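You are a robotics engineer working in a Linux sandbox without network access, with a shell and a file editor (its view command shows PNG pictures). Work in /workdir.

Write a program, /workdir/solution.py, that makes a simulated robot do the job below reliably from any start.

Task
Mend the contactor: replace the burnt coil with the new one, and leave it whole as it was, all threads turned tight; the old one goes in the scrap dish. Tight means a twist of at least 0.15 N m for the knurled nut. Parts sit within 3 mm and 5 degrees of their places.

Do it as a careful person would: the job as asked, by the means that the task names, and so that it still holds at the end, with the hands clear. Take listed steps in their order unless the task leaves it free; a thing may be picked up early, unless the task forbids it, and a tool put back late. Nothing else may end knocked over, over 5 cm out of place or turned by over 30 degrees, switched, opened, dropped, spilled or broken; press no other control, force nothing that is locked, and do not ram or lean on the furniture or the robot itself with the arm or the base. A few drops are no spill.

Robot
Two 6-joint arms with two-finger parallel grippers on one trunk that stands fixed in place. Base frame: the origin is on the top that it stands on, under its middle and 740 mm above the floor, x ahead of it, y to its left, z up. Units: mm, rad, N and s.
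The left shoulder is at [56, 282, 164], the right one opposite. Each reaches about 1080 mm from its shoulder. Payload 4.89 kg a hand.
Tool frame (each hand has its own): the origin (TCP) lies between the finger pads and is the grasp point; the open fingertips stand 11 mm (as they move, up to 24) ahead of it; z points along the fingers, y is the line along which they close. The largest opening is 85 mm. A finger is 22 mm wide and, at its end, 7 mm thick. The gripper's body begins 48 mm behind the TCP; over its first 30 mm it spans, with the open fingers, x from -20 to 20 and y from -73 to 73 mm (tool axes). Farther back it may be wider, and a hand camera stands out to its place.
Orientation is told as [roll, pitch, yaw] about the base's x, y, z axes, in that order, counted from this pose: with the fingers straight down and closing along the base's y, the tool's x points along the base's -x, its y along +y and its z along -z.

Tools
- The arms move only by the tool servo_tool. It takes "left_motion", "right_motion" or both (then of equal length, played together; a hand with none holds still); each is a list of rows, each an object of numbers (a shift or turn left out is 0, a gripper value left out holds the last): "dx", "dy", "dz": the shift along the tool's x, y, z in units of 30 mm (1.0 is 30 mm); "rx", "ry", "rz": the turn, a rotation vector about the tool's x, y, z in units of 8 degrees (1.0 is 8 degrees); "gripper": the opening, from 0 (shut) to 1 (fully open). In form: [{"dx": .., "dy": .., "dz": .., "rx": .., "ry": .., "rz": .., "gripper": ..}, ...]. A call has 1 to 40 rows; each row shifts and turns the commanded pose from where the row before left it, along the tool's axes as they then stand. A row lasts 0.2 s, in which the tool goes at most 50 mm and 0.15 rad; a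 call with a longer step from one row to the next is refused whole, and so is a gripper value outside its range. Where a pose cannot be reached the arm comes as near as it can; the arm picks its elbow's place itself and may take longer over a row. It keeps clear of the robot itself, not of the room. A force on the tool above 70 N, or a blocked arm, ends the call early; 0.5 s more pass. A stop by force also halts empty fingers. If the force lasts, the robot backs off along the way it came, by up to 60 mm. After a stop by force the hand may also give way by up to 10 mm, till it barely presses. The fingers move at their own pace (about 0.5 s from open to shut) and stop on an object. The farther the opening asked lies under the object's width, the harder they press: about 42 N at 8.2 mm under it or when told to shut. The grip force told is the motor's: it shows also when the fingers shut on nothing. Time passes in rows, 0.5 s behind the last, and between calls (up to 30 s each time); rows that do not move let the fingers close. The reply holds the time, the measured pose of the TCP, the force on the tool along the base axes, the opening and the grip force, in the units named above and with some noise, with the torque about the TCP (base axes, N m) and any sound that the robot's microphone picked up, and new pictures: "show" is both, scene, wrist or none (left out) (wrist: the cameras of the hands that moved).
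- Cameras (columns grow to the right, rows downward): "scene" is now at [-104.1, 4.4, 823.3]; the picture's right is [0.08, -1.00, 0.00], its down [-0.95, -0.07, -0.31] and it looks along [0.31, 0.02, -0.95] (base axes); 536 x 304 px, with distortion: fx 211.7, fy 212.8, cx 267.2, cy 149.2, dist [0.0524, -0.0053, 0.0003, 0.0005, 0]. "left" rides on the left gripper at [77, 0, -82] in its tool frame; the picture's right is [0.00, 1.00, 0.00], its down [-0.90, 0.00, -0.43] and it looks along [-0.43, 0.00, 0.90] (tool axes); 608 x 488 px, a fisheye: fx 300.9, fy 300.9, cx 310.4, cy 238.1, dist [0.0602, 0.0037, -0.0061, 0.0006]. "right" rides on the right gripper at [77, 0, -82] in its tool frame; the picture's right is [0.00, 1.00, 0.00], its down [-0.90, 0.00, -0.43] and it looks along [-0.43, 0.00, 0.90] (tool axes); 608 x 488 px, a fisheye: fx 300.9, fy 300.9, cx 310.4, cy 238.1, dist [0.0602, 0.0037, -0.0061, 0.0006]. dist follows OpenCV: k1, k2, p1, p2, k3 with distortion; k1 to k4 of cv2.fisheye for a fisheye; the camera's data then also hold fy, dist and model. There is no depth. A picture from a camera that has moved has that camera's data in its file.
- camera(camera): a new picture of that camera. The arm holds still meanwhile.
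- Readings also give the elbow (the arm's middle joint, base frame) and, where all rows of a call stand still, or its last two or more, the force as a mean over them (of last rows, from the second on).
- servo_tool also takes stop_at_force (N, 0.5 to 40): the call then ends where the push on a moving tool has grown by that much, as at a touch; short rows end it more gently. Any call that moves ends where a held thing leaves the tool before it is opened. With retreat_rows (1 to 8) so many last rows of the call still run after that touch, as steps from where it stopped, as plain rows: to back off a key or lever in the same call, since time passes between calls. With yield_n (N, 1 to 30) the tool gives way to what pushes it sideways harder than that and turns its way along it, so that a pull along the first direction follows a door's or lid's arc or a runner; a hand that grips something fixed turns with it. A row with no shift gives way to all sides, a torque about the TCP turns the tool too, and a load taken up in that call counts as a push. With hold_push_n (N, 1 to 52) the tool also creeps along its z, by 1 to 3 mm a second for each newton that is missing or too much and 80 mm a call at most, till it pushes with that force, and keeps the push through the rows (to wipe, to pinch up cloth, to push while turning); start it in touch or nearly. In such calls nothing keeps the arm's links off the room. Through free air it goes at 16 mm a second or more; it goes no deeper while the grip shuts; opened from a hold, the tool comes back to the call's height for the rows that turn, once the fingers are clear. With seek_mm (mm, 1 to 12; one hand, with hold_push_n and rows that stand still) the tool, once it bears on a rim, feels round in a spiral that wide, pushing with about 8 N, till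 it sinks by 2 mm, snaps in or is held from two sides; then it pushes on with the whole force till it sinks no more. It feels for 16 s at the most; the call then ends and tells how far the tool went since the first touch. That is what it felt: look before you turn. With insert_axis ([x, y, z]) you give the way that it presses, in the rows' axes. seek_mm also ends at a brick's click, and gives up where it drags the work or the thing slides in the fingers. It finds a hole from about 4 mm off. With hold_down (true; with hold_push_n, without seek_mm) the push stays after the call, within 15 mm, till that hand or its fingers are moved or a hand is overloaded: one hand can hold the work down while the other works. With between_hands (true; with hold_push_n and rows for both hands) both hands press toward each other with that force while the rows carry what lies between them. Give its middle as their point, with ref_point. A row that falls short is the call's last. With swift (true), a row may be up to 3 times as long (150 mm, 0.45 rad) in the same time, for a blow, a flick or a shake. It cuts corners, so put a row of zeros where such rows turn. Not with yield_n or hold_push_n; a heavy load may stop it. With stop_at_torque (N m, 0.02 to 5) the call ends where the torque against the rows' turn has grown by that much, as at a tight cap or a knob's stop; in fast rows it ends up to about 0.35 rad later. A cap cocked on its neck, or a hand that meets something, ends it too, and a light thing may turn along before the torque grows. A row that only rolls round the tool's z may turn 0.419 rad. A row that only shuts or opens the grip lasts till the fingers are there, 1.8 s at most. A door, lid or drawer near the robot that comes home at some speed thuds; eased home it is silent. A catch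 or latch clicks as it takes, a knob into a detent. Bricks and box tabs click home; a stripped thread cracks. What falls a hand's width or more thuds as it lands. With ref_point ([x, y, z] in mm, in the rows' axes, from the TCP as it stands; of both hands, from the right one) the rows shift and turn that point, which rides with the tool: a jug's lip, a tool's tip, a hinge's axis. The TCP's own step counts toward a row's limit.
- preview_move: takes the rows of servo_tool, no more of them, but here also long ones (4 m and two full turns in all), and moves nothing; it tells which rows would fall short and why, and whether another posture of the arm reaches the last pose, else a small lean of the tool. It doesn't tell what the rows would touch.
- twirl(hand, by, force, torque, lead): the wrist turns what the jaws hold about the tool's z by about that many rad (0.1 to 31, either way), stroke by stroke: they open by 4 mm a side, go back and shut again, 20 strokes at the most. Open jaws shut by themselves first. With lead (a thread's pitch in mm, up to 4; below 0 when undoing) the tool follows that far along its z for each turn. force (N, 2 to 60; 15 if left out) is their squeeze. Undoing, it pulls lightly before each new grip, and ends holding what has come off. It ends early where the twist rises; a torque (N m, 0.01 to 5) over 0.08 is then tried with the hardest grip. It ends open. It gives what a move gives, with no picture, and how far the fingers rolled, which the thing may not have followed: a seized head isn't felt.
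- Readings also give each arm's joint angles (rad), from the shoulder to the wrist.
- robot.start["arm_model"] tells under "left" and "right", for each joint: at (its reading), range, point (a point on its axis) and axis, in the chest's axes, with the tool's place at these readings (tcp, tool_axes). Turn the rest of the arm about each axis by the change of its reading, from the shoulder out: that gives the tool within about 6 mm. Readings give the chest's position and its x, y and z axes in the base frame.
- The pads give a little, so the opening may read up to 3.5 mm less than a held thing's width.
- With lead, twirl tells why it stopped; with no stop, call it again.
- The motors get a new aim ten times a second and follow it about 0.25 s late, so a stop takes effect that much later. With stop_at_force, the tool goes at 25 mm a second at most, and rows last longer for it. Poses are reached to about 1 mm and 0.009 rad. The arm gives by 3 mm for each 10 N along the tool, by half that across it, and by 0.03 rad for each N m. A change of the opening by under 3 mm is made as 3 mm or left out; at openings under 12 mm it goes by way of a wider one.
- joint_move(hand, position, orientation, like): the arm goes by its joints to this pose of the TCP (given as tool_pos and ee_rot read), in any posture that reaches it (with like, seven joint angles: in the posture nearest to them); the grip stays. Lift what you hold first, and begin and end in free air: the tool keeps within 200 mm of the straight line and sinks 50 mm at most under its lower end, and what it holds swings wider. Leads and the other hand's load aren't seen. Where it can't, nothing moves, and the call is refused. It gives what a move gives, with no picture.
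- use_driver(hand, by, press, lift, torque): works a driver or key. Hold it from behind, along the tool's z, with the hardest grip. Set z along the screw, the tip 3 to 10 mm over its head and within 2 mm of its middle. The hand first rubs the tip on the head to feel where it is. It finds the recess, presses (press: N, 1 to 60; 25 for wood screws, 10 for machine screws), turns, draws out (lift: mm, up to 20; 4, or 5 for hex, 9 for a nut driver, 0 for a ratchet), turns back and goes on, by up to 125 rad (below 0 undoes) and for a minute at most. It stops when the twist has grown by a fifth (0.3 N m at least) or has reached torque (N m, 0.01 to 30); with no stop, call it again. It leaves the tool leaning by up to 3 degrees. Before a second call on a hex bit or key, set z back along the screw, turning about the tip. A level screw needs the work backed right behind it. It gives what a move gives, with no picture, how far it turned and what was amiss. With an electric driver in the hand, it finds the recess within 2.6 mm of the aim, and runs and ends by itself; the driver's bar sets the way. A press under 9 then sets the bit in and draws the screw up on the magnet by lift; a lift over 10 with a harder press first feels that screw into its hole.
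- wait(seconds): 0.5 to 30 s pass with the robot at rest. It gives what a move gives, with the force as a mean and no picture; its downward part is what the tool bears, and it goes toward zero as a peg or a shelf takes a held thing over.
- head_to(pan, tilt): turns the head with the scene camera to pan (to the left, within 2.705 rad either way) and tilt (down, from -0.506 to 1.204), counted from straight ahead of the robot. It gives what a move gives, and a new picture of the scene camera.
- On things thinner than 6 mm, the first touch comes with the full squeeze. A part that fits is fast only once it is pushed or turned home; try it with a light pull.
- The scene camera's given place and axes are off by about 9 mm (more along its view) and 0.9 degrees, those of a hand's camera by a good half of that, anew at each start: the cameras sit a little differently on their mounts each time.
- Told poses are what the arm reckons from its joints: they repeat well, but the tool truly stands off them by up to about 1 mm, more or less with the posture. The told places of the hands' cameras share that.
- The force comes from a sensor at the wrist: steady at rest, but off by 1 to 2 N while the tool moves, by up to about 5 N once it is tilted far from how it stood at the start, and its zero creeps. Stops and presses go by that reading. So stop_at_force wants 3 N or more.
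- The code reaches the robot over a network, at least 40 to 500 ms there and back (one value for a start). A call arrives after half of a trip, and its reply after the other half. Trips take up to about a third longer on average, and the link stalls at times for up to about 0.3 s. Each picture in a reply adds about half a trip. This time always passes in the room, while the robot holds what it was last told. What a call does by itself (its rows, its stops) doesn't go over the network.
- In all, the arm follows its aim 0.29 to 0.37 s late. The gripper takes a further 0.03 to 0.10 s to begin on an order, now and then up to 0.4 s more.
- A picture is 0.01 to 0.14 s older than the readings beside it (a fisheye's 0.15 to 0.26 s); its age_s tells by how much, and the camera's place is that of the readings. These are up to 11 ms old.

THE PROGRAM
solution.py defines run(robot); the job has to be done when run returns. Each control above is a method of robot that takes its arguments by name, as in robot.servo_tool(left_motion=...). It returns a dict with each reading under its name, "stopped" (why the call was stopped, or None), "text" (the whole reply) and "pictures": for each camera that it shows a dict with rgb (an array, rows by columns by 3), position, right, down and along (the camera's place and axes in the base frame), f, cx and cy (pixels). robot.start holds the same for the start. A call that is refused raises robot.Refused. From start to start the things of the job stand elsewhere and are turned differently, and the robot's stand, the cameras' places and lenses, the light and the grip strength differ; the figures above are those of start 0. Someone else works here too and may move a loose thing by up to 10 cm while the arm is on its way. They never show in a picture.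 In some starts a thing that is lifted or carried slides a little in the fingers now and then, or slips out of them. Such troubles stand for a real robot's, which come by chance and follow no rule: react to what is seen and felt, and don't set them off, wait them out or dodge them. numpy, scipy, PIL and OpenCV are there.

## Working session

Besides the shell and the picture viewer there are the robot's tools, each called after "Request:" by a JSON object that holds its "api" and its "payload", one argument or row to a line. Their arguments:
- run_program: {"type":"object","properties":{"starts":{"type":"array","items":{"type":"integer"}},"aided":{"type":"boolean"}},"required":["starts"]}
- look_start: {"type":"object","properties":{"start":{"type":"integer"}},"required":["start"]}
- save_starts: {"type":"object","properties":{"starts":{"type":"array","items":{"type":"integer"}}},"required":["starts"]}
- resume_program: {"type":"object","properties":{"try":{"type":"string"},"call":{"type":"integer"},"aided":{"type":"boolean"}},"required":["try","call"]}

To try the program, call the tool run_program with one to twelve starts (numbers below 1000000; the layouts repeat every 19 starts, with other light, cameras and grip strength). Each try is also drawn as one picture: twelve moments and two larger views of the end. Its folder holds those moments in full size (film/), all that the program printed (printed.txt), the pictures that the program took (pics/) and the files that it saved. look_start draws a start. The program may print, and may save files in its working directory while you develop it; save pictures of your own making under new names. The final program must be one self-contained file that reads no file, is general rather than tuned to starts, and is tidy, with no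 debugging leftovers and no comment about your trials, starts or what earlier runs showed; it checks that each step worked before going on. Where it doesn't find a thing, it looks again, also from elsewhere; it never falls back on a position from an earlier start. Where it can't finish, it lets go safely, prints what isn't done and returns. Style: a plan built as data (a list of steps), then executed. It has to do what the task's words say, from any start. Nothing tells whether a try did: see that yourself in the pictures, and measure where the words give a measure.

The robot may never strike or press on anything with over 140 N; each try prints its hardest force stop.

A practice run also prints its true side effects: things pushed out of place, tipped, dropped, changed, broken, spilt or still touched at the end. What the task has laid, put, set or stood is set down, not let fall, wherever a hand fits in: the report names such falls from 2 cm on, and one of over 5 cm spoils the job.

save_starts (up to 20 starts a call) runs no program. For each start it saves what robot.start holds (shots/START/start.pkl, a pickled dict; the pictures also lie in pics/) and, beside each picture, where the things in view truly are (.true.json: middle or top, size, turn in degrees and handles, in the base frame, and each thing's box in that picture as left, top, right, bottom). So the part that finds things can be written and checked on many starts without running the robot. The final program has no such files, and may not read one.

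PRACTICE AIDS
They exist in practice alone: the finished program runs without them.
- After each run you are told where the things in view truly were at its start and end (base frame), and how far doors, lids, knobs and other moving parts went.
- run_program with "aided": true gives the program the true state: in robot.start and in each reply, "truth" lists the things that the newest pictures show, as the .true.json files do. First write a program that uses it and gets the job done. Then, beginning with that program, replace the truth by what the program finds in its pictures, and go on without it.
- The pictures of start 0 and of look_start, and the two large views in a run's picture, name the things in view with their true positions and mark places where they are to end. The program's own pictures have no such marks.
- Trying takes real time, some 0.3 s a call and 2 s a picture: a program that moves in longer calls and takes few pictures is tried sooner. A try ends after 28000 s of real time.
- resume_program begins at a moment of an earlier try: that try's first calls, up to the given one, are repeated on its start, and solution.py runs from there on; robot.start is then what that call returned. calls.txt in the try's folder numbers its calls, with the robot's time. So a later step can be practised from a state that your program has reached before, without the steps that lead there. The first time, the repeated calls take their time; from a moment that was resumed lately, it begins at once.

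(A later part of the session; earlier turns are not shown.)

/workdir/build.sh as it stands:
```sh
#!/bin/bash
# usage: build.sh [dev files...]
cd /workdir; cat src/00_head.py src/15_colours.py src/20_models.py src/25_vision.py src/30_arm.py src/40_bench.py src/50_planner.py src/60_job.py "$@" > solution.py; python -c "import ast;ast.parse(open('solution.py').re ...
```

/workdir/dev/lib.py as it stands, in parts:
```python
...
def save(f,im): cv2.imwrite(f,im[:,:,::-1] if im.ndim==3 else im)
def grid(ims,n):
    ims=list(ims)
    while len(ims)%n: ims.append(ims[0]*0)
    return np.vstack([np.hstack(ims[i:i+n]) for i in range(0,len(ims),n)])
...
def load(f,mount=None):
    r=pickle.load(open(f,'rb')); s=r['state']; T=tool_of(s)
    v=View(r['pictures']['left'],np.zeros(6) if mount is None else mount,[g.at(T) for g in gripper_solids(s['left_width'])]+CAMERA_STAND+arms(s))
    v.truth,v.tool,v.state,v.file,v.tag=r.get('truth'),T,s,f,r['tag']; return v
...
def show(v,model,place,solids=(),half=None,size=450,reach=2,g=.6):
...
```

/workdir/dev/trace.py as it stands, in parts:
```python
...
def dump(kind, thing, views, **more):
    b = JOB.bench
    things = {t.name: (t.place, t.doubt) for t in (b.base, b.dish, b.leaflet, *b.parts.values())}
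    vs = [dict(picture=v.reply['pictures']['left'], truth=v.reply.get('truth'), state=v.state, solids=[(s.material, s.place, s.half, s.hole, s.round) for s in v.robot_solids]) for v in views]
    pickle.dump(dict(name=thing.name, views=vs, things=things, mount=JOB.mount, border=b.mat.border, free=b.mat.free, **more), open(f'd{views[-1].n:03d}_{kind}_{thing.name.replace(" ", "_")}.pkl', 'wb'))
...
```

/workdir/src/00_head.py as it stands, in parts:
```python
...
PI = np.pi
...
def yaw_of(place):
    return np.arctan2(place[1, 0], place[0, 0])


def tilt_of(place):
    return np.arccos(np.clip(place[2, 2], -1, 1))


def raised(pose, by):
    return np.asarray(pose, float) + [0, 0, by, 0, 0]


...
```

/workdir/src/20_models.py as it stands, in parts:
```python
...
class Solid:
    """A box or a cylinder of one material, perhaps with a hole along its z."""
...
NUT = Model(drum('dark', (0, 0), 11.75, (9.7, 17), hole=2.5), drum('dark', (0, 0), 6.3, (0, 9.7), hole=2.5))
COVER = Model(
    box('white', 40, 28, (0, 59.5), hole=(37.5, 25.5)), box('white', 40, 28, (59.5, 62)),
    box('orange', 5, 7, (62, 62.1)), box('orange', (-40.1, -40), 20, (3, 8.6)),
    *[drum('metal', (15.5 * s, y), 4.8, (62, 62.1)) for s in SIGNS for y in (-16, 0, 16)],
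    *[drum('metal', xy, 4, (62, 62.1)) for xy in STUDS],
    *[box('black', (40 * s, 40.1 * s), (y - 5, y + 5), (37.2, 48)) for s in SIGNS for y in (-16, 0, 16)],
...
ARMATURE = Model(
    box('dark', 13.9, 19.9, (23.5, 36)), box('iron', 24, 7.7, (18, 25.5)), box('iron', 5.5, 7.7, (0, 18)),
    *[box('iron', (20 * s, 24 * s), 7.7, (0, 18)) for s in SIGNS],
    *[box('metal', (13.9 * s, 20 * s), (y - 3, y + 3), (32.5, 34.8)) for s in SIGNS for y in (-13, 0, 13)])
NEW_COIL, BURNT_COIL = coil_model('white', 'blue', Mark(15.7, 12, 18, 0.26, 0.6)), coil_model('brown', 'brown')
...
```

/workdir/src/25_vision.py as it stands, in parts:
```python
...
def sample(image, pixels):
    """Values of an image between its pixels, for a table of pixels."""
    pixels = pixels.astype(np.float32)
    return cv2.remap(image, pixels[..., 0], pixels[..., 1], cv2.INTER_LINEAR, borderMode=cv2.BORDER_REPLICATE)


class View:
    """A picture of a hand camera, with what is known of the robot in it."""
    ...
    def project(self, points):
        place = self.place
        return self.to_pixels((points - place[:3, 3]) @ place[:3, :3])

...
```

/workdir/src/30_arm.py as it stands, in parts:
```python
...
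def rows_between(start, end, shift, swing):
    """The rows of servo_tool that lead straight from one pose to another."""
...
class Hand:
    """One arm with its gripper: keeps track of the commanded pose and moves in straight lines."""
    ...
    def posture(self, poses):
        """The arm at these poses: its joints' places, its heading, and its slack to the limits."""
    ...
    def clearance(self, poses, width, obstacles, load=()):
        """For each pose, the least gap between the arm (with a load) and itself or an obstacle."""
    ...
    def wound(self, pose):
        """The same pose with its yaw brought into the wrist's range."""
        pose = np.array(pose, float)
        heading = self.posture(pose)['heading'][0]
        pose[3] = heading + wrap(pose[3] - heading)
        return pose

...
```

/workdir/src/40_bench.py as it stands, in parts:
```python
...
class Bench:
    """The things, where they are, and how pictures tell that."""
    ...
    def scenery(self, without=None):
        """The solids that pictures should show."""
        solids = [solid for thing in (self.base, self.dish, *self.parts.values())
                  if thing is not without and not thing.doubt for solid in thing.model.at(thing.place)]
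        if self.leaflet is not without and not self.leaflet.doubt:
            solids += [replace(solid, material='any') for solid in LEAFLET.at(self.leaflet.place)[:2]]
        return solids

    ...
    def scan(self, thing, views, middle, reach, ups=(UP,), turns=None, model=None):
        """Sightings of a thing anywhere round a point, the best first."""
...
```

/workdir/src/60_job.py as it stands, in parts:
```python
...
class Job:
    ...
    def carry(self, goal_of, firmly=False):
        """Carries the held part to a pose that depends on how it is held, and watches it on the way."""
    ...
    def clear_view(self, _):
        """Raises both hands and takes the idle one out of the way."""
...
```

```bash
cd /workdir && cat > dev/dump.py <<'E'
exec(open('/workdir/dev/lib.py').read())
for _f in ['30_arm','40_bench','50_planner']:
    exec(compile(open(f'/workdir/src/{_f}.py').read(),_f,'exec'))
np.set_printoptions(suppress=True, linewidth=200, precision=2)
TN = {'near nut': 'knurled nut', 'far nut': 'knurled nut', 'cover': 'contactor cover', 'leaflet': 'contactor leaflet'}
def undump(f):
    d=pickle.load(open(f,'rb')); b=Bench(); b.mat.border,b.mat.free=d['border'],d['free']
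    things={t.name:t for t in (b.base,b.dish,b.leaflet,*b.parts.values())}
    for n,(p,db) in d['things'].items(): things[n].place,things[n].doubt=p,db
    vs=[]
    for x in d['views']:
        v=View(x['picture'],d['mount'],[Solid(*s) for s in x['solids']]); v.truth,v.state=x['truth'],x['state']; vs.append(v)
    return b,things[d['name']],vs,d
def truth_of(th,vs,near=None):
    ts=[t for v in vs for t in v.truth or [] if t['name']==TN.get(th.name,th.name)]
    return min(ts,key=lambda t:np.linalg.norm(t['centre']-(th.middle if near is None else near))) if ts else None
def P(x): return f'P({x[:3, 3].round(1)} yaw {np.degrees(yaw_of(x)):.0f} tilt {np.degrees(tilt_of(x)):.0f})'
def full(v,g=.7): return (255*(v.rgb/255)**g).astype(np.uint8)[::-1,::-1].copy()
E
cat > dev/u1.py <<'E'
exec(open('/workdir/dev/dump.py').read())
ims=[]
for f in ['runs/018_start2/d075_held_far_nut.pkl','runs/018_start3/d072_held_near_nut.pkl','runs/018_start9/d017_held_far_nut.pkl','runs/018_start9/d075_locate_near_nut.pkl']:
    b,t,vs,d=undump(f); ims.append(show(vs[0],t.model,t.place,b.scenery(t),half=70,size=304))
    v=vs[0]; c=v.project(carry(t.place,[[0,0,17],[-8,0,17],[-11.7,0,13]])); print(sample(v.colours,c[None])[0])
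b,t,vs,d=undump('runs/018_start6/d058_scan_armature.pkl'); a=full(vs[0])
b,t,vs,d=undump('runs/018_start6/d062_scan_armature.pkl'); c=full(vs[0])
save('tmp/a.png',np.vstack([grid(ims,4),np.hstack([a,c])]))
E
python dev/u1.py
```

```text
[[ 0.19  0.25 -1.86]
 [ 0.26  0.21 -0.67]
 [ 0.19  0.18 -0.62]]
[[ 0.22  0.21 -2.51]
 [ 0.23  0.16 -0.73]
 [ 0.18  0.17 -0.84]]
[[ 0.19  0.16 -2.17]
 [ 0.22  0.16 -0.73]
 [ 0.14  0.14 -0.76]]
[[ 0.24  0.18 -0.74]
 [ 0.22  0.19  0.12]
 [ 0.09  0.08  0.01]]
```

View /workdir/tmp/a.png

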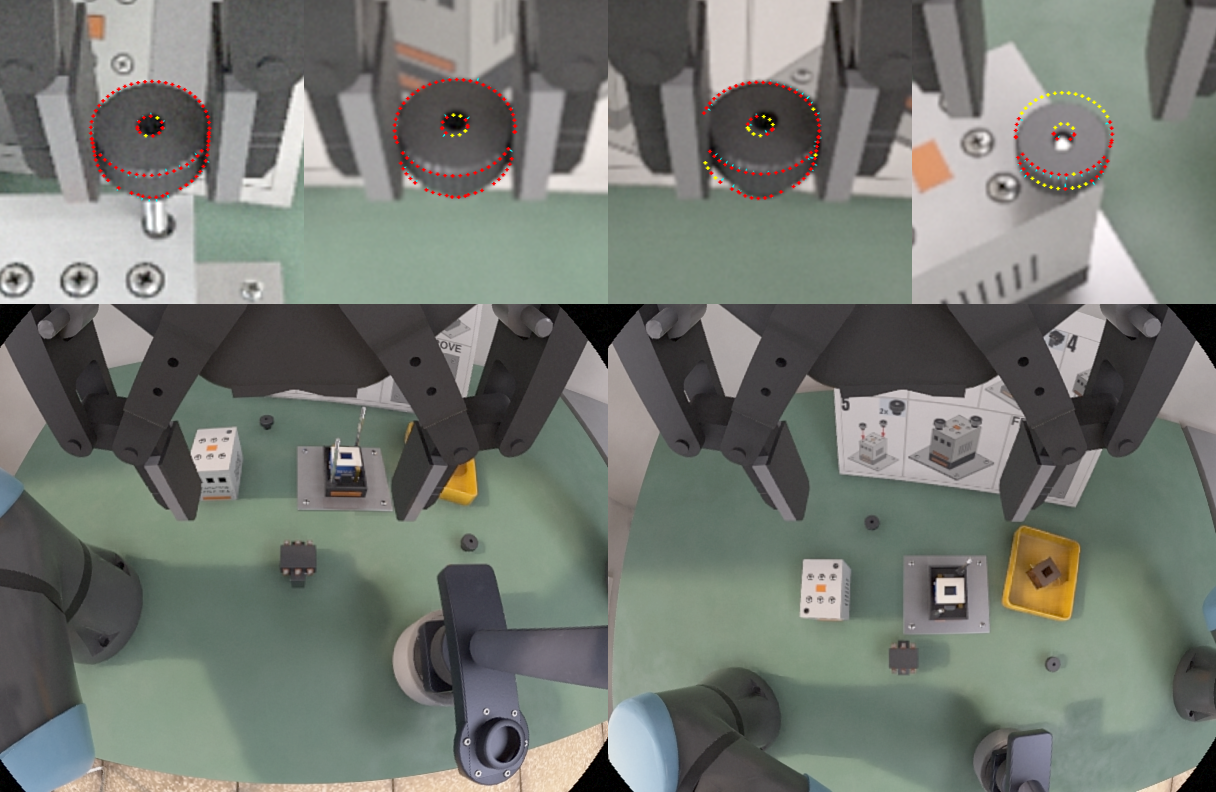

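```bash
cd /workdir && cat > dev/u2.py <<'E'
exec(open('/workdir/dev/dump.py').read())
print(ARMATURE.rests, NEW_COIL.rests, COVER.rests, NUT.rests)
ims=[]
for f in ['runs/018_start6/d058_scan_armature.pkl','runs/018_start6/d062_scan_armature.pkl']:
    b,t,vs,d=undump(f); v=vs[0]; print(v.eye, truth_of(t,vs), v.state['left_tool_pos'], P(t.place))
    t0=time.time(); ss=b.scan(t,vs,*d['args'],t.model.rests); print(time.time()-t0)
    for s in ss: print(P(s.place),s.colours,s.edges, carry(s.place,t.model.middle)); ims.append(show(v,t.model,s.place,b.scenery(t),half=50,size=304))
save('tmp/a.png',grid(ims,4))
E
OMP_NUM_THREADS=1 python dev/u2.py
```

```text
[[ 0.    0.    1.  ]
 [ 0.65  0.75  0.11]
 [ 0.65 -0.75  0.11]
 [-0.65 -0.75  0.11]
 [-0.65  0.75  0.11]
 [-1.    0.    0.  ]
 [-0.   -0.89  0.46]
 [-0.   -1.   -0.  ]
 [ 0.    0.   -1.  ]
 [ 1.    0.    0.  ]
 [ 0.9  -0.43  0.  ]
 [-0.9  -0.43  0.  ]
 [ 0.92 -0.   -0.4 ]
 [ 0.9   0.43 -0.  ]
 [ 0.    0.89  0.46]
 [ 0.    1.    0.  ]
 [-0.92 -0.   -0.4 ]
 [-0.9   0.43  0.  ]] [[ 0.    0.    1.  ]
 [ 0.97 -0.    0.24]
 [-0.    1.   -0.  ]
 [-0.98  0.2   0.  ]
 [ 0.98 -0.2   0.  ]
 [-0.   -1.   -0.  ]
 [-0.   -0.   -1.  ]
 [-0.97  0.    0.24]] [[ 0.    0.    1.  ]
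 [ 1.   -0.01  0.  ]
 [ 0.    0.   -1.  ]
 [ 0.   -1.    0.  ]
 [-1.   -0.    0.  ]
 [-0.    1.    0.01]] [[ 0.    0.    1.  ]
 [ 0.87  0.    0.49]
 [ 1.    0.   -0.01]
 [ 0.    0.   -1.  ]]
[-28.14 153.14 332.56] {'name': 'armature', 'centre': [116.0, 154.0, 18.0], 'size': [40.0, 49.0, 36.0], 'yaw': -90.0, 'tilt': 0, 'foot_top_z': [0.0, 36.0]} [47.9, 153.8, 239.4] P([115.2 153.9   0.1] yaw -0 tilt 0)
20.698408603668213
P([ 95.9 154.6  32.1] yaw 178 tilt 113) 0.78843856 0.16478437006460858 [112.38 153.91  25.01]
P([ 95. 165.  25.] yaw -117 tilt 90) 0.85100996 0.13136794091836604 [111.05 156.82  24.96]
P([121.6 173.3  24. ] yaw 63 tilt 90) 0.7755837 0.11417841816669101 [113.5  157.21  24.  ]
P([ 91.9 149.8  25. ] yaw 101 tilt 90) 0.69532454 0.10776075443280853 [109.63 153.13  24.96]
[204.25 149.85 456.19] {'name': 'armature', 'centre': [167.0, 155.0, 18.0], 'size': [40.0, 49.0, 36.0], 'yaw': -90.0, 'tilt': 0, 'foot_top_z': [0.0, 36.0]} [259.7, 150.8, 349.6] P([ 95.9 154.6  32.1] yaw 178 tilt 113)
19.9054217338562
P([163.8 135.9   6.8] yaw -4 tilt 63) 0.7865984 0.21059026798540936 [164.86 151.86  15.13]
P([166.7 155.9  36. ] yaw -1 tilt 180) 0.8823438 0.14759781006474534 [166.68 155.89  18.  ]
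P([166.5 156.3  36. ] yaw -177 tilt 180) 0.81690586 0.1262365924623965 [166.47 156.33  18.  ]
P([158.9 136.   21.4] yaw -16 tilt 84) 0.77009815 0.11878827888437164 [165.33 152.69  23.38]
```

View /workdir/tmp/a.png

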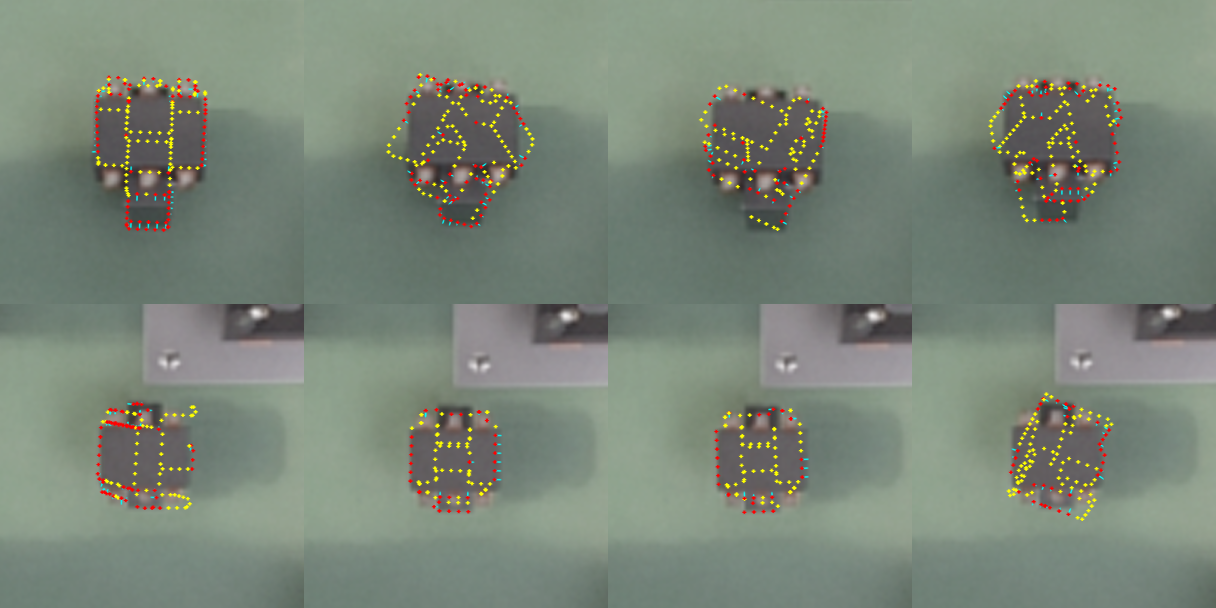

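```bash
cd /workdir && cat > dev/probe.py <<'E'


import pickle
def run(robot):
    job = Job(robot); job.clear_view(None); h = job.hand
    res = []; texts = {}
    for ang, z, pitch, yaw in [(a, z, p, y) for a in (-1.1,) for z in (15, 30, 70, 130, 220) for p in (0, 0.3, -0.3, 0.6, -0.6) for y in (np.arange(-3, 5) * PI / 4 if p else (0, 1.5, -2))] + [(a, 26, 0, 0) for a in (-2.2, -1.8, -1.4, -0.7, -0.3, 0.2)]:
        d = np.array([np.cos(ang), np.sin(ang)])
        far = h.wound(np.r_[h.hub[:2] + 300 * d, z, ang + yaw, pitch])
        wr = h.posture(far)['wrist'][0]; off = far[:3] - wr
        poses = [np.r_[h.hub[:2] + r * d + off[:2], far[2:]] for r in np.arange(340, 190, -5)]
        lead = [raised(poses[0], 300 - z), poses[0]]
        legs = [rows_between(a, b, 200, 0.8) for a, b in pairwise([h.aim, *lead])]
        n = sum(map(len, legs))
        rows = sum(legs, []) + sum([rows_between(a, b, 200, .8) for a, b in pairwise(poses)], [])
        text = robot.preview_move(left_motion=rows[:40])['text']
        short = [int(x) for x in re.findall(r'\d+', ''.join(re.findall(r'fall short: ([^(]*)', text)))]
        k = min([s - n for s in short if s >= n], default=None)
        res.append((ang, z, pitch, yaw, k, poses[k] if k is not None else None, text))
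    pickle.dump((res, dict(robot.start, pictures=None)), open('probe.pkl', 'wb'))
E
./build.sh dev/probe.py
```

```text
1850 solution.py
```

Request:
{"api": "run_program", "payload": {
  "starts": [1],
  "aided": true
}}

```text
start 1: the program ran to its end; ended at 43 s after 186 calls; force stops 0; side effects: none; picture: runs/019_start1/film.png
truly, at the start (base frame, mm): new coil middle [104.0, 15.0, 14.0], turned 96.0 degrees; contactor cover middle [260.0, -10.0, 55.0], turned -90.0 degrees; knurled nut middle [229.0, 9.0, 95.0], turned -90.0 degrees; knurled nut middle [291.0, -29.0, 95.0], turned -90.0 degrees; con scrap top [265.0, -249.0, 4.0], turned 116.0 degrees; contactor leaflet middle [498.0, -3.0, 133.0], turned -81.0 degrees; scrap dish middle [265.0, -249.0, 14.0], turned 116.0 degrees
truly, at the end (base frame, mm): new coil middle [104.0, 15.0, 14.0], turned 96.0 degrees; contactor cover middle [260.0, -10.0, 55.0], turned -90.0 degrees; knurled nut middle [229.0, 9.0, 95.0], turned -90.0 degrees; knurled nut middle [291.0, -29.0, 95.0], turned -90.0 degrees; con scrap top [265.0, -249.0, 4.0], turned 116.0 degrees; contactor leaflet middle [498.0, -3.0, 133.0], turned -81.0 degrees
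```

```bash
cd /workdir && cat > dev/u3.py <<'E'
exec(open('/workdir/dev/dump.py').read())
res,start=pickle.load(open('runs/019_start1/probe.pkl','rb'))
h=Hand(type('R',(),{'start':start})(),'left')
print(h.hub,h.length,h.offset)
seen=set()
for ang,z,p,y,k,pose,text in res:
    if pose is None: print(ang,z,p,round(y,2),'none'); continue
    a=h.posture(pose); b=a['bend'][0]; hd=a['heading'][0]; ah=np.array([np.cos(hd),np.sin(hd),0])
    rx=(b-h.hub)@ah; rz=b[2]-h.hub[2]; w=a['wrist'][0]
    why=re.findall(r'\(([^)]*)\)',text)[:1]
    print(ang,z,p,round(y,2),'k',k,'r',340-5*(k-1),'bend',round(rx),round(rz),'span',round(np.hypot(rx,rz)),'clear',h.clearance(pose,85,[])[0].round(),why[0][:60])
print(res[3][-1])
E
python dev/u3.py | head -190
```

```text
[ 60.  420.  163.8] 242.0839110721735 133.9393
-1.1 15 0 0 k 17 r 260 bend 117 93 span 150 clear 28.0 row 21: the arm would meet the robot's body; short by 3.0 mm
-1.1 15 0 1.5 k 17 r 260 bend 117 93 span 150 clear 28.0 row 20: the arm would meet the robot's body; short by 4.0 mm
-1.1 15 0 -2 k 18 r 255 bend 111 93 span 145 clear 23.0 row 24: the arm would meet the robot's body; short by 7.0 mm
-1.1 15 0.3 -2.36 k 15 r 270 bend 133 54 span 143 clear 21.0 row 22: the arm would meet the robot's body; short by 6.0 mm
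-1.1 15 0.3 -1.57 k 16 r 265 bend 124 67 span 141 clear 19.0 row 22: the arm would meet the robot's body; short by 6.0 mm
-1.1 15 0.3 -0.79 k 17 r 260 bend 117 90 span 148 clear 26.0 row 22: the arm would meet the robot's body; short by 5.0 mm
-1.1 15 0.3 0.0 k 20 r 245 bend 102 107 span 148 clear 13.0 row 24: the arm would meet the robot's body; short by 5.0 mm
-1.1 15 0.3 0.79 k 18 r 255 bend 115 111 span 160 clear 12.0 row 21: the arm would meet the robot's body; short by 4.0 mm
-1.1 15 0.3 1.57 k 18 r 255 bend 112 99 span 150 clear 28.0 row 21: the arm would meet the robot's body; short by 4.0 mm
-1.1 15 0.3 2.36 k 16 r 265 bend 123 75 span 144 clear 22.0 row 20: the arm would meet the robot's body; short by 5.0 mm
-1.1 15 0.3 3.14 k 15 r 270 bend 132 57 span 144 clear 22.0 row 20: the arm would meet the robot's body; short by 5.0 mm
-1.1 15 -0.3 -2.36 k 21 r 240 bend 97 112 span 148 clear 17.0 row 28: the arm would meet the robot's body; short by 4.0 mm
-1.1 15 -0.3 -1.57 k 18 r 255 bend 112 99 span 150 clear 28.0 row 24: the arm would meet the robot's body; short by 4.0 mm
-1.1 15 -0.3 -0.79 k 16 r 265 bend 123 75 span 144 clear 22.0 row 21: the arm would meet the robot's body; short by 5.0 mm
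-1.1 15 -0.3 0.0 k 15 r 270 bend 132 57 span 144 clear 22.0 row 19: the arm would meet the robot's body; short by 5.0 mm
-1.1 15 -0.3 0.79 k 15 r 270 bend 133 54 span 143 clear 21.0 row 18: the arm would meet the robot's body; short by 6.0 mm
-1.1 15 -0.3 1.57 k 16 r 265 bend 124 67 span 141 clear 19.0 row 19: the arm would meet the robot's body; short by 6.0 mm
-1.1 15 -0.3 2.36 k 17 r 260 bend 117 90 span 148 clear 26.0 row 21: the arm would meet the robot's body; short by 5.0 mm
-1.1 15 -0.3 3.14 k 20 r 245 bend 102 107 span 148 clear 26.0 row 25: the arm would meet the robot's body; short by 5.0 mm
-1.1 15 0.6 -2.36 k 16 r 265 bend 140 -4 span 140 clear 18.0 row 23: the arm would meet the robot's body; short by 7.0 mm
-1.1 15 0.6 -1.57 k 13 r 280 bend 145 19 span 147 clear 25.0 row 19: the arm would meet the robot's body; short by 5.0 mm
-1.1 15 0.6 -0.79 k 15 r 270 bend 130 68 span 147 clear 25.0 row 20: the arm would meet the robot's body; short by 4.0 mm
-1.1 15 0.6 0.0 k 20 r 245 bend 112 100 span 151 clear -18.0 row 24: the arm would meet the robot's body; short by 6.0 mm
-1.1 15 0.6 0.79 k 15 r 270 bend 145 106 span 180 clear 4.0 row 18: the arm would meet the robot's body; short by 7.0 mm
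-1.1 15 0.6 1.57 k 17 r 260 bend 123 85 span 149 clear 27.0 row 20: the arm would meet the robot's body; short by 4.0 mm
-1.1 15 0.6 2.36 k 13 r 280 bend 142 33 span 146 clear 24.0 row 17: the arm would meet the robot's body; short by 4.0 mm
-1.1 15 0.6 3.14 k 15 r 270 bend 143 0 span 143 clear 21.0 row 20: the arm would meet the robot's body; short by 6.0 mm
-1.1 15 -0.6 -2.36 k 20 r 245 bend 116 107 span 158 clear 7.0 row 27: the arm would meet the robot's body; short by 7.0 mm
-1.1 15 -0.6 -1.57 k 17 r 260 bend 123 85 span 149 clear 27.0 row 23: the arm would meet the robot's body; short by 4.0 mm
-1.1 15 -0.6 -0.79 k 13 r 280 bend 142 33 span 146 clear 24.0 row 18: the arm would meet the robot's body; short by 4.0 mm
-1.1 15 -0.6 0.0 k 15 r 270 bend 143 0 span 143 clear 21.0 row 19: the arm would meet the robot's body; short by 6.0 mm
-1.1 15 -0.6 0.79 k 16 r 265 bend 140 -4 span 140 clear 18.0 row 20: the arm would meet the robot's body; short by 7.0 mm
-1.1 15 -0.6 1.57 k 13 r 280 bend 145 19 span 147 clear 25.0 row 17: the arm would meet the robot's body; short by 5.0 mm
-1.1 15 -0.6 2.36 k 15 r 270 bend 130 68 span 147 clear 25.0 row 19: the arm would meet the robot's body; short by 4.0 mm
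-1.1 15 -0.6 3.14 k 21 r 240 bend 106 100 span 146 clear 9.0 row 26: the arm would meet the robot's body; short by 5.0 mm
-1.1 30 0 0 k 20 r 245 bend 99 108 span 147 clear 25.0 row 24: the arm would meet the robot's body; short by 8.0 mm
-1.1 30 0 1.5 k 19 r 250 bend 105 108 span 151 clear 29.0 row 22: the arm would meet the robot's body; short by 3.0 mm
-1.1 30 0 -2 k 20 r 245 bend 99 108 span 147 clear 25.0 row 26: the arm would meet the robot's body; short by 7.0 mm
-1.1 30 0.3 -2.36 k 16 r 265 bend 127 69 span 144 clear 22.0 row 23: the arm would meet the robot's body; short by 4.0 mm
-1.1 30 0.3 -1.57 k 17 r 260 bend 118 81 span 144 clear 22.0 row 23: the arm would meet the robot's body; short by 6.0 mm
-1.1 30 0.3 -0.79 k 19 r 250 bend 105 104 span 148 clear 26.0 row 24: the arm would meet the robot's body; short by 5.0 mm
-1.1 30 0.3 0.0 k 22 r 235 bend 90 122 span 151 clear -3.0 row 26: the arm would meet the robot's body; short by 4.0 mm
-1.1 30 0.3 0.79 k 18 r 255 bend 115 126 span 171 clear 10.0 row 21: the arm would meet the robot's body; short by 6.0 mm
-1.1 30 0.3 1.57 k 21 r 240 bend 95 115 span 149 clear 27.0 row 24: the arm would meet the robot's body; short by 6.0 mm
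-1.1 30 0.3 2.36 k 17 r 260 bend 117 90 span 148 clear 26.0 row 21: the arm would meet the robot's body; short by 4.0 mm
-1.1 30 0.3 3.14 k 16 r 265 bend 126 72 span 145 clear 23.0 row 21: the arm would meet the robot's body; short by 3.0 mm
-1.1 30 -0.3 -2.36 k 24 r 225 bend 79 127 span 149 clear -31.0 row 31: the arm would meet the robot's body; short by 6.0 mm
-1.1 30 -0.3 -1.57 k 21 r 240 bend 95 115 span 149 clear 27.0 row 27: the arm would meet the robot's body; short by 6.0 mm
-1.1 30 -0.3 -0.79 k 17 r 260 bend 117 90 span 148 clear 26.0 row 22: the arm would meet the robot's body; short by 4.0 mm
-1.1 30 -0.3 0.0 k 16 r 265 bend 126 72 span 145 clear 23.0 row 20: the arm would meet the robot's body; short by 3.0 mm
-1.1 30 -0.3 0.79 k 16 r 265 bend 127 69 span 144 clear 22.0 row 19: the arm would meet the robot's body; short by 4.0 mm
-1.1 30 -0.3 1.57 k 17 r 260 bend 118 81 span 144 clear 22.0 row 20: the arm would meet the robot's body; short by 6.0 mm
-1.1 30 -0.3 2.36 k 19 r 250 bend 105 104 span 148 clear 26.0 row 23: the arm would meet the robot's body; short by 5.0 mm
-1.1 30 -0.3 3.14 k 22 r 235 bend 90 122 span 151 clear 28.0 row 27: the arm would meet the robot's body; short by 3.0 mm
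-1.1 30 0.6 -2.36 k 15 r 270 bend 145 11 span 146 clear 24.0 row 22: the arm would meet the robot's body; short by 3.0 mm
-1.1 30 0.6 -1.57 k 14 r 275 bend 140 34 span 144 clear 22.0 row 20: the arm would meet the robot's body; short by 8.0 mm
-1.1 30 0.6 -0.79 k 16 r 265 bend 124 82 span 149 clear 27.0 row 21: the arm would meet the robot's body; short by 4.0 mm
-1.1 30 0.6 0.0 k 19 r 250 bend 118 116 span 166 clear -19.0 row 23: the arm would meet the robot's body; short by 4.0 mm
-1.1 30 0.6 0.79 k 14 r 275 bend 151 121 span 194 clear 5.0 row 17: the arm would meet the robot's body; short by 4.0 mm
-1.1 30 0.6 1.57 k 20 r 245 bend 106 102 span 147 clear 25.0 row 23: the arm would meet the robot's body; short by 6.0 mm
-1.1 30 0.6 2.36 k 14 r 275 bend 136 48 span 144 clear 22.0 row 18: the arm would meet the robot's body; short by 4.0 mm
-1.1 30 0.6 3.14 k 15 r 270 bend 143 15 span 143 clear 21.0 row 20: the arm would meet the robot's body; short by 6.0 mm
-1.1 30 -0.6 -2.36 k 18 r 255 bend 128 122 span 176 clear 13.0 row 25: the arm would meet the robot's body; short by 3.0 mm
-1.1 30 -0.6 -1.57 k 20 r 245 bend 106 102 span 147 clear 23.0 row 26: the arm would meet the robot's body; short by 6.0 mm
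-1.1 30 -0.6 -0.79 k 14 r 275 bend 136 48 span 144 clear 22.0 row 19: the arm would meet the robot's body; short by 4.0 mm
-1.1 30 -0.6 0.0 k 15 r 270 bend 143 15 span 143 clear 21.0 row 19: the arm would meet the robot's body; short by 6.0 mm
-1.1 30 -0.6 0.79 k 15 r 270 bend 145 11 span 146 clear 24.0 row 19: the arm would meet the robot's body; short by 4.0 mm
-1.1 30 -0.6 1.57 k 14 r 275 bend 140 34 span 144 clear 22.0 row 18: the arm would meet the robot's body; short by 8.0 mm
-1.1 30 -0.6 2.36 k 16 r 265 bend 124 82 span 149 clear 27.0 row 20: the arm would meet the robot's body; short by 4.0 mm
-1.1 30 -0.6 3.14 k 22 r 235 bend 100 115 span 152 clear 3.0 row 27: the arm would meet the robot's body; short by 7.0 mm
-1.1 70 0 0 k 29 r 200 bend 42 148 span 154 clear -11.0 row 33: the arm would meet the robot's body; short by 6.0 mm
-1.1 70 0 1.5 k 29 r 200 bend 42 148 span 154 clear 4.0 row 32: the arm would meet the robot's body; short by 6.0 mm
-1.1 70 0 -2 k 29 r 200 bend 42 148 span 154 clear 11.0 row 35: the arm would meet the robot's body; short by 5.0 mm
-1.1 70 0.3 -2.36 k 20 r 245 bend 103 108 span 150 clear 28.0 row 27: the arm would meet the robot's body; short by 3.0 mm
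-1.1 70 0.3 -1.57 k 22 r 235 bend 89 120 span 149 clear 27.0 row 28: the arm would meet the robot's body; short by 6.0 mm
-1.1 70 0.3 -0.79 k 27 r 210 bend 55 140 span 150 clear 4.0 row 32: the arm would meet the robot's body; short by 7.0 mm
-1.1 70 0.3 0.0 k 24 r 225 bend 77 161 span 179 clear -20.0 row 28: the arm would meet the robot's body; short by 6.0 mm
-1.1 70 0.3 0.79 k 19 r 250 bend 109 166 span 199 clear -2.0 row 22: the arm would meet the robot's body; short by 7.0 mm
-1.1 70 0.3 1.57 k 24 r 225 bend 76 156 span 174 clear 4.0 row 27: the arm would meet the robot's body; short by 5.0 mm
-1.1 70 0.3 2.36 k 24 r 225 bend 75 133 span 153 clear 30.0 row 28: the arm would meet the robot's body; short by 4.0 mm
-1.1 70 0.3 3.14 k 21 r 240 bend 96 113 span 148 clear 26.0 row 26: the arm would meet the robot's body; short by 6.0 mm
-1.1 70 -0.3 -2.36 k 23 r 230 bend 85 167 span 187 clear -14.0 row 30: the arm would meet the robot's body; short by 6.0 mm
-1.1 70 -0.3 -1.57 k 24 r 225 bend 76 156 span 174 clear 4.0 row 30: the arm would meet the robot's body; short by 5.0 mm
-1.1 70 -0.3 -0.79 k 24 r 225 bend 75 133 span 153 clear 30.0 row 29: the arm would meet the robot's body; short by 4.0 mm
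-1.1 70 -0.3 0.0 k 21 r 240 bend 96 113 span 148 clear 26.0 row 25: the arm would meet the robot's body; short by 6.0 mm
-1.1 70 -0.3 0.79 k 20 r 245 bend 103 108 span 150 clear 28.0 row 23: the arm would meet the robot's body; short by 3.0 mm
-1.1 70 -0.3 1.57 k 22 r 235 bend 89 120 span 149 clear 27.0 row 25: the arm would meet the robot's body; short by 6.0 mm
-1.1 70 -0.3 2.36 k 27 r 210 bend 55 140 span 150 clear 3.0 row 31: the arm would meet the robot's body; short by 7.0 mm
-1.1 70 -0.3 3.14 k 24 r 225 bend 77 161 span 179 clear 6.0 row 29: the arm would meet the robot's body; short by 4.0 mm
-1.1 70 0.6 -2.36 k 16 r 265 bend 140 51 span 148 clear 26.0 row 23: the arm would meet the robot's body; short by 3.0 mm
-1.1 70 0.6 -1.57 k 17 r 260 bend 123 72 span 143 clear 21.0 row 23: the arm would meet the robot's body; short by 6.0 mm
-1.1 70 0.6 -0.79 k 22 r 235 bend 88 117 span 146 clear 6.0 row 27: the arm would meet the robot's body; short by 7.0 mm
-1.1 70 0.6 0.0 k 18 r 255 bend 125 156 span 200 clear -13.0 row 22: the arm would meet the robot's body; short by 5.0 mm
-1.1 70 0.6 0.79 k 15 r 270 bend 145 161 span 217 clear -1.0 row 18: the arm would meet the robot's body; short by 5.0 mm
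-1.1 70 0.6 1.57 k 22 r 235 bend 94 143 span 171 clear -5.0 row 25: the arm would meet the robot's body; short by 4.0 mm
-1.1 70 0.6 2.36 k 18 r 255 bend 112 91 span 145 clear 23.0 row 22: the arm would meet the robot's body; short by 6.0 mm
-1.1 70 0.6 3.14 k 16 r 265 bend 137 55 span 147 clear 25.0 row 21: the arm would meet the robot's body; short by 4.0 mm
-1.1 70 -0.6 -2.36 k 18 r 255 bend 128 162 span 206 clear 4.0 row 25: the arm would meet the robot's body; short by 7.0 mm
-1.1 70 -0.6 -1.57 k 22 r 235 bend 94 143 span 171 clear -5.0 row 28: the arm would meet the robot's body; short by 3.0 mm
-1.1 70 -0.6 -0.79 k 18 r 255 bend 112 91 span 145 clear 23.0 row 23: the arm would meet the robot's body; short by 6.0 mm
-1.1 70 -0.6 0.0 k 16 r 265 bend 137 55 span 147 clear 25.0 row 20: the arm would meet the robot's body; short by 4.0 mm
-1.1 70 -0.6 0.79 k 16 r 265 bend 140 51 span 148 clear 26.0 row 20: the arm would meet the robot's body; short by 3.0 mm
-1.1 70 -0.6 1.57 k 17 r 260 bend 123 72 span 143 clear 21.0 row 21: the arm would meet the robot's body; short by 6.0 mm
-1.1 70 -0.6 2.36 k 22 r 235 bend 88 117 span 146 clear 6.0 row 26: the arm would meet the robot's body; short by 7.0 mm
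-1.1 70 -0.6 3.14 k 18 r 255 bend 125 156 span 200 clear 9.0 row 23: the arm would meet the robot's body; short by 5.0 mm
-1.1 130 0 0 none
-1.1 130 0 1.5 none
-1.1 130 0 -2 none
-1.1 130 0.3 -2.36 k 29 r 200 bend 46 168 span 174 clear -133.0 row 35: joint 6 at its end (1 is at the shoulder
-1.1 130 0.3 -1.57 none
-1.1 130 0.3 -0.79 k 28 r 205 bend 49 199 span 205 clear -5.0 row 32: the arm would meet the robot's body; short by 3.0 mm
-1.1 130 0.3 0.0 k 23 r 230 bend 84 222 span 237 clear 1.0 row 26: the arm would meet the robot's body; short by 8.0 mm
-1.1 130 0.3 0.79 k 25 r 220 bend 73 227 span 238 clear -1.0 row 27: the arm would meet the robot's body; short by 4.0 mm
-1.1 130 0.3 1.57 k 23 r 230 bend 82 216 span 231 clear 0.0 row 25: the arm would meet the robot's body; short by 8.0 mm
-1.1 130 0.3 2.36 k 29 r 200 bend 42 197 span 201 clear -1.0 row 32: the arm would meet the robot's body; short by 3.0 mm
-1.1 130 0.3 3.14 none
-1.1 130 -0.3 -2.36 k 27 r 210 bend 60 227 span 235 clear -88.0 row 33: the arm would meet the robot's body; short by 6.0 mm
-1.1 130 -0.3 -1.57 k 23 r 230 bend 82 216 span 231 clear 1.0 row 28: the arm would meet the robot's body; short by 8.0 mm
-1.1 130 -0.3 -0.79 k 29 r 200 bend 42 197 span 201 clear -3.0 row 33: the arm would meet the robot's body; short by 3.0 mm
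-1.1 130 -0.3 0.0 none
-1.1 130 -0.3 0.79 none
-1.1 130 -0.3 1.57 none
-1.1 130 -0.3 2.36 k 28 r 205 bend 49 199 span 205 clear -5.0 row 31: the arm would meet the robot's body; short by 3.0 mm
-1.1 130 -0.3 3.14 k 23 r 230 bend 84 222 span 237 clear 0.0 row 27: the arm would meet the robot's body; short by 8.0 mm
-1.1 130 0.6 -2.36 k 23 r 230 bend 98 110 span 147 clear -14.0 row 29: the arm would meet the robot's body; short by 5.0 mm
-1.1 130 0.6 -1.57 k 24 r 225 bend 82 128 span 152 clear 30.0 row 29: the arm would meet the robot's body; short by 3.0 mm
-1.1 130 0.6 -0.79 k 26 r 215 bend 62 172 span 183 clear -11.0 row 30: the arm would meet the robot's body; short by 6.0 mm
-1.1 130 0.6 0.0 k 15 r 270 bend 143 217 span 259 clear 4.0 row 18: the arm would meet the robot's body; short by 4.0 mm
-1.1 130 0.6 0.79 k 14 r 275 bend 151 221 span 268 clear 11.0 row 16: the arm would meet the robot's body; short by 6.0 mm
-1.1 130 0.6 1.57 k 21 r 240 bend 100 202 span 226 clear -6.0 row 23: the arm would meet the robot's body; short by 4.0 mm
-1.1 130 0.6 2.36 none
-1.1 130 0.6 3.14 k 23 r 230 bend 93 118 span 150 clear 28.0 row 27: the arm would meet the robot's body; short by 3.0 mm
-1.1 130 -0.6 -2.36 k 14 r 275 bend 151 221 span 268 clear 11.0 row 20: the arm would meet the robot's body; short by 6.0 mm
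-1.1 130 -0.6 -1.57 k 21 r 240 bend 100 202 span 226 clear -5.0 row 26: the arm would meet the robot's body; short by 4.0 mm
-1.1 130 -0.6 -0.79 none
-1.1 130 -0.6 0.0 k 23 r 230 bend 93 118 span 150 clear 28.0 row 26: the arm would meet the robot's body; short by 3.0 mm
-1.1 130 -0.6 0.79 k 23 r 230 bend 98 110 span 147 clear 25.0 row 26: the arm would meet the robot's body; short by 5.0 mm
-1.1 130 -0.6 1.57 k 24 r 225 bend 82 128 span 152 clear 30.0 row 27: the arm would meet the robot's body; short by 3.0 mm
-1.1 130 -0.6 2.36 k 26 r 215 bend 62 172 span 183 clear -11.0 row 29: the arm would meet the robot's body; short by 6.0 mm
-1.1 130 -0.6 3.14 k 15 r 270 bend 143 217 span 259 clear 2.0 row 19: the arm would meet the robot's body; short by 4.0 mm
-1.1 220 0 0 none
-1.1 220 0 1.5 none
-1.1 220 0 -2 none
-1.1 220 0.3 -2.36 k 29 r 200 bend 46 258 span 262 clear -133.0 row 35: joint 6 at its end (1 is at the shoulder
-1.1 220 0.3 -1.57 none
-1.1 220 0.3 -0.79 none
-1.1 220 0.3 0.0 k 26 r 215 bend 64 311 span 317 clear 10.0 row 29: the arm would meet the robot's body; short by 4.0 mm
-1.1 220 0.3 0.79 none
-1.1 220 0.3 1.57 k 28 r 205 bend 51 308 span 312 clear 0.0 row 30: the arm would meet the robot's body; short by 6.0 mm
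-1.1 220 0.3 2.36 none
-1.1 220 0.3 3.14 none
-1.1 220 -0.3 -2.36 k 29 r 200 bend 46 317 span 320 clear -133.0 row 35: joint 6 at its end (1 is at the shoulder
-1.1 220 -0.3 -1.57 k 28 r 205 bend 51 308 span 312 clear 1.0 row 33: the arm would meet the robot's body; short by 6.0 mm
-1.1 220 -0.3 -0.79 none
-1.1 220 -0.3 0.0 none
-1.1 220 -0.3 0.79 none
-1.1 220 -0.3 1.57 none
-1.1 220 -0.3 2.36 none
-1.1 220 -0.3 3.14 k 26 r 215 bend 64 311 span 317 clear 10.0 row 30: the arm would meet the robot's body; short by 3.0 mm
-1.1 220 0.6 -2.36 k 28 r 205 bend 66 200 span 210 clear -110.0 row 34: joint 6 at its end (1 is at the shoulder
-1.1 220 0.6 -1.57 none
-1.1 220 0.6 -0.79 none
-1.1 220 0.6 0.0 k 20 r 245 bend 112 305 span 325 clear -2.0 row 23: the arm would meet the robot's body; short by 3.0 mm
-1.1 220 0.6 0.79 k 17 r 260 bend 134 311 span 339 clear 6.0 row 19: the arm would meet the robot's body; short by 4.0 mm
-1.1 220 0.6 1.57 k 28 r 205 bend 58 298 span 303 clear -12.0 row 30: the arm would meet the robot's body; short by 6.0 mm
-1.1 220 0.6 2.36 none
-1.1 220 0.6 3.14 none
-1.1 220 -0.6 -2.36 k 17 r 260 bend 134 311 span 339 clear 6.0 row 23: the arm would meet the robot's body; short by 4.0 mm
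-1.1 220 -0.6 -1.57 k 28 r 205 bend 58 298 span 303 clear -12.0 row 33: the arm would meet the robot's body; short by 6.0 mm
-1.1 220 -0.6 -0.79 none
-1.1 220 -0.6 0.0 none
-1.1 220 -0.6 0.79 none
-1.1 220 -0.6 1.57 none
-1.1 220 -0.6 2.36 none
-1.1 220 -0.6 3.14 k 20 r 245 bend 112 305 span 325 clear -2.0 row 24: the arm would meet the robot's body; short by 3.0 mm
-2.2 26 0 0 k 19 r 250 bend 105 104 span 148 clear 26.0 row 24: the arm would meet the robot's body; short by 6.0 mm
-1.8 26 0 0 k 19 r 250 bend 105 104 span 148 clear 26.0 row 24: the arm would meet the robot's body; short by 6.0 mm
-1.4 26 0 0 k 19 r 250 bend 105 104 span 148 clear 26.0 row 23: the arm would meet the robot's body; short by 6.0 mm
-0.7 26 0 0 k 19 r 250 bend 105 104 span 148 clear 26.0 row 22: the arm would meet the robot's body; short by 6.0 mm
-0.3 26 0 0 k 19 r 250 bend 105 104 span 148 clear 26.0 row 23: the arm would meet the robot's body; short by 6.0 mm
0.2 26 0 0 k 19 r 250 bend 105 104 span 148 clear 26.0 row 23: the arm would meet the robot's body; short by 6.0 mm
left hand would fall short: row 22, 23, 24, 25, 26, 27, 28, 29, 30, 31, 32, 33, 34, 35, 36 (row 22: the arm would meet the robot's body; short by 6.0 mm and 0.0 rad; another posture of the arm reaches the last pose)
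```

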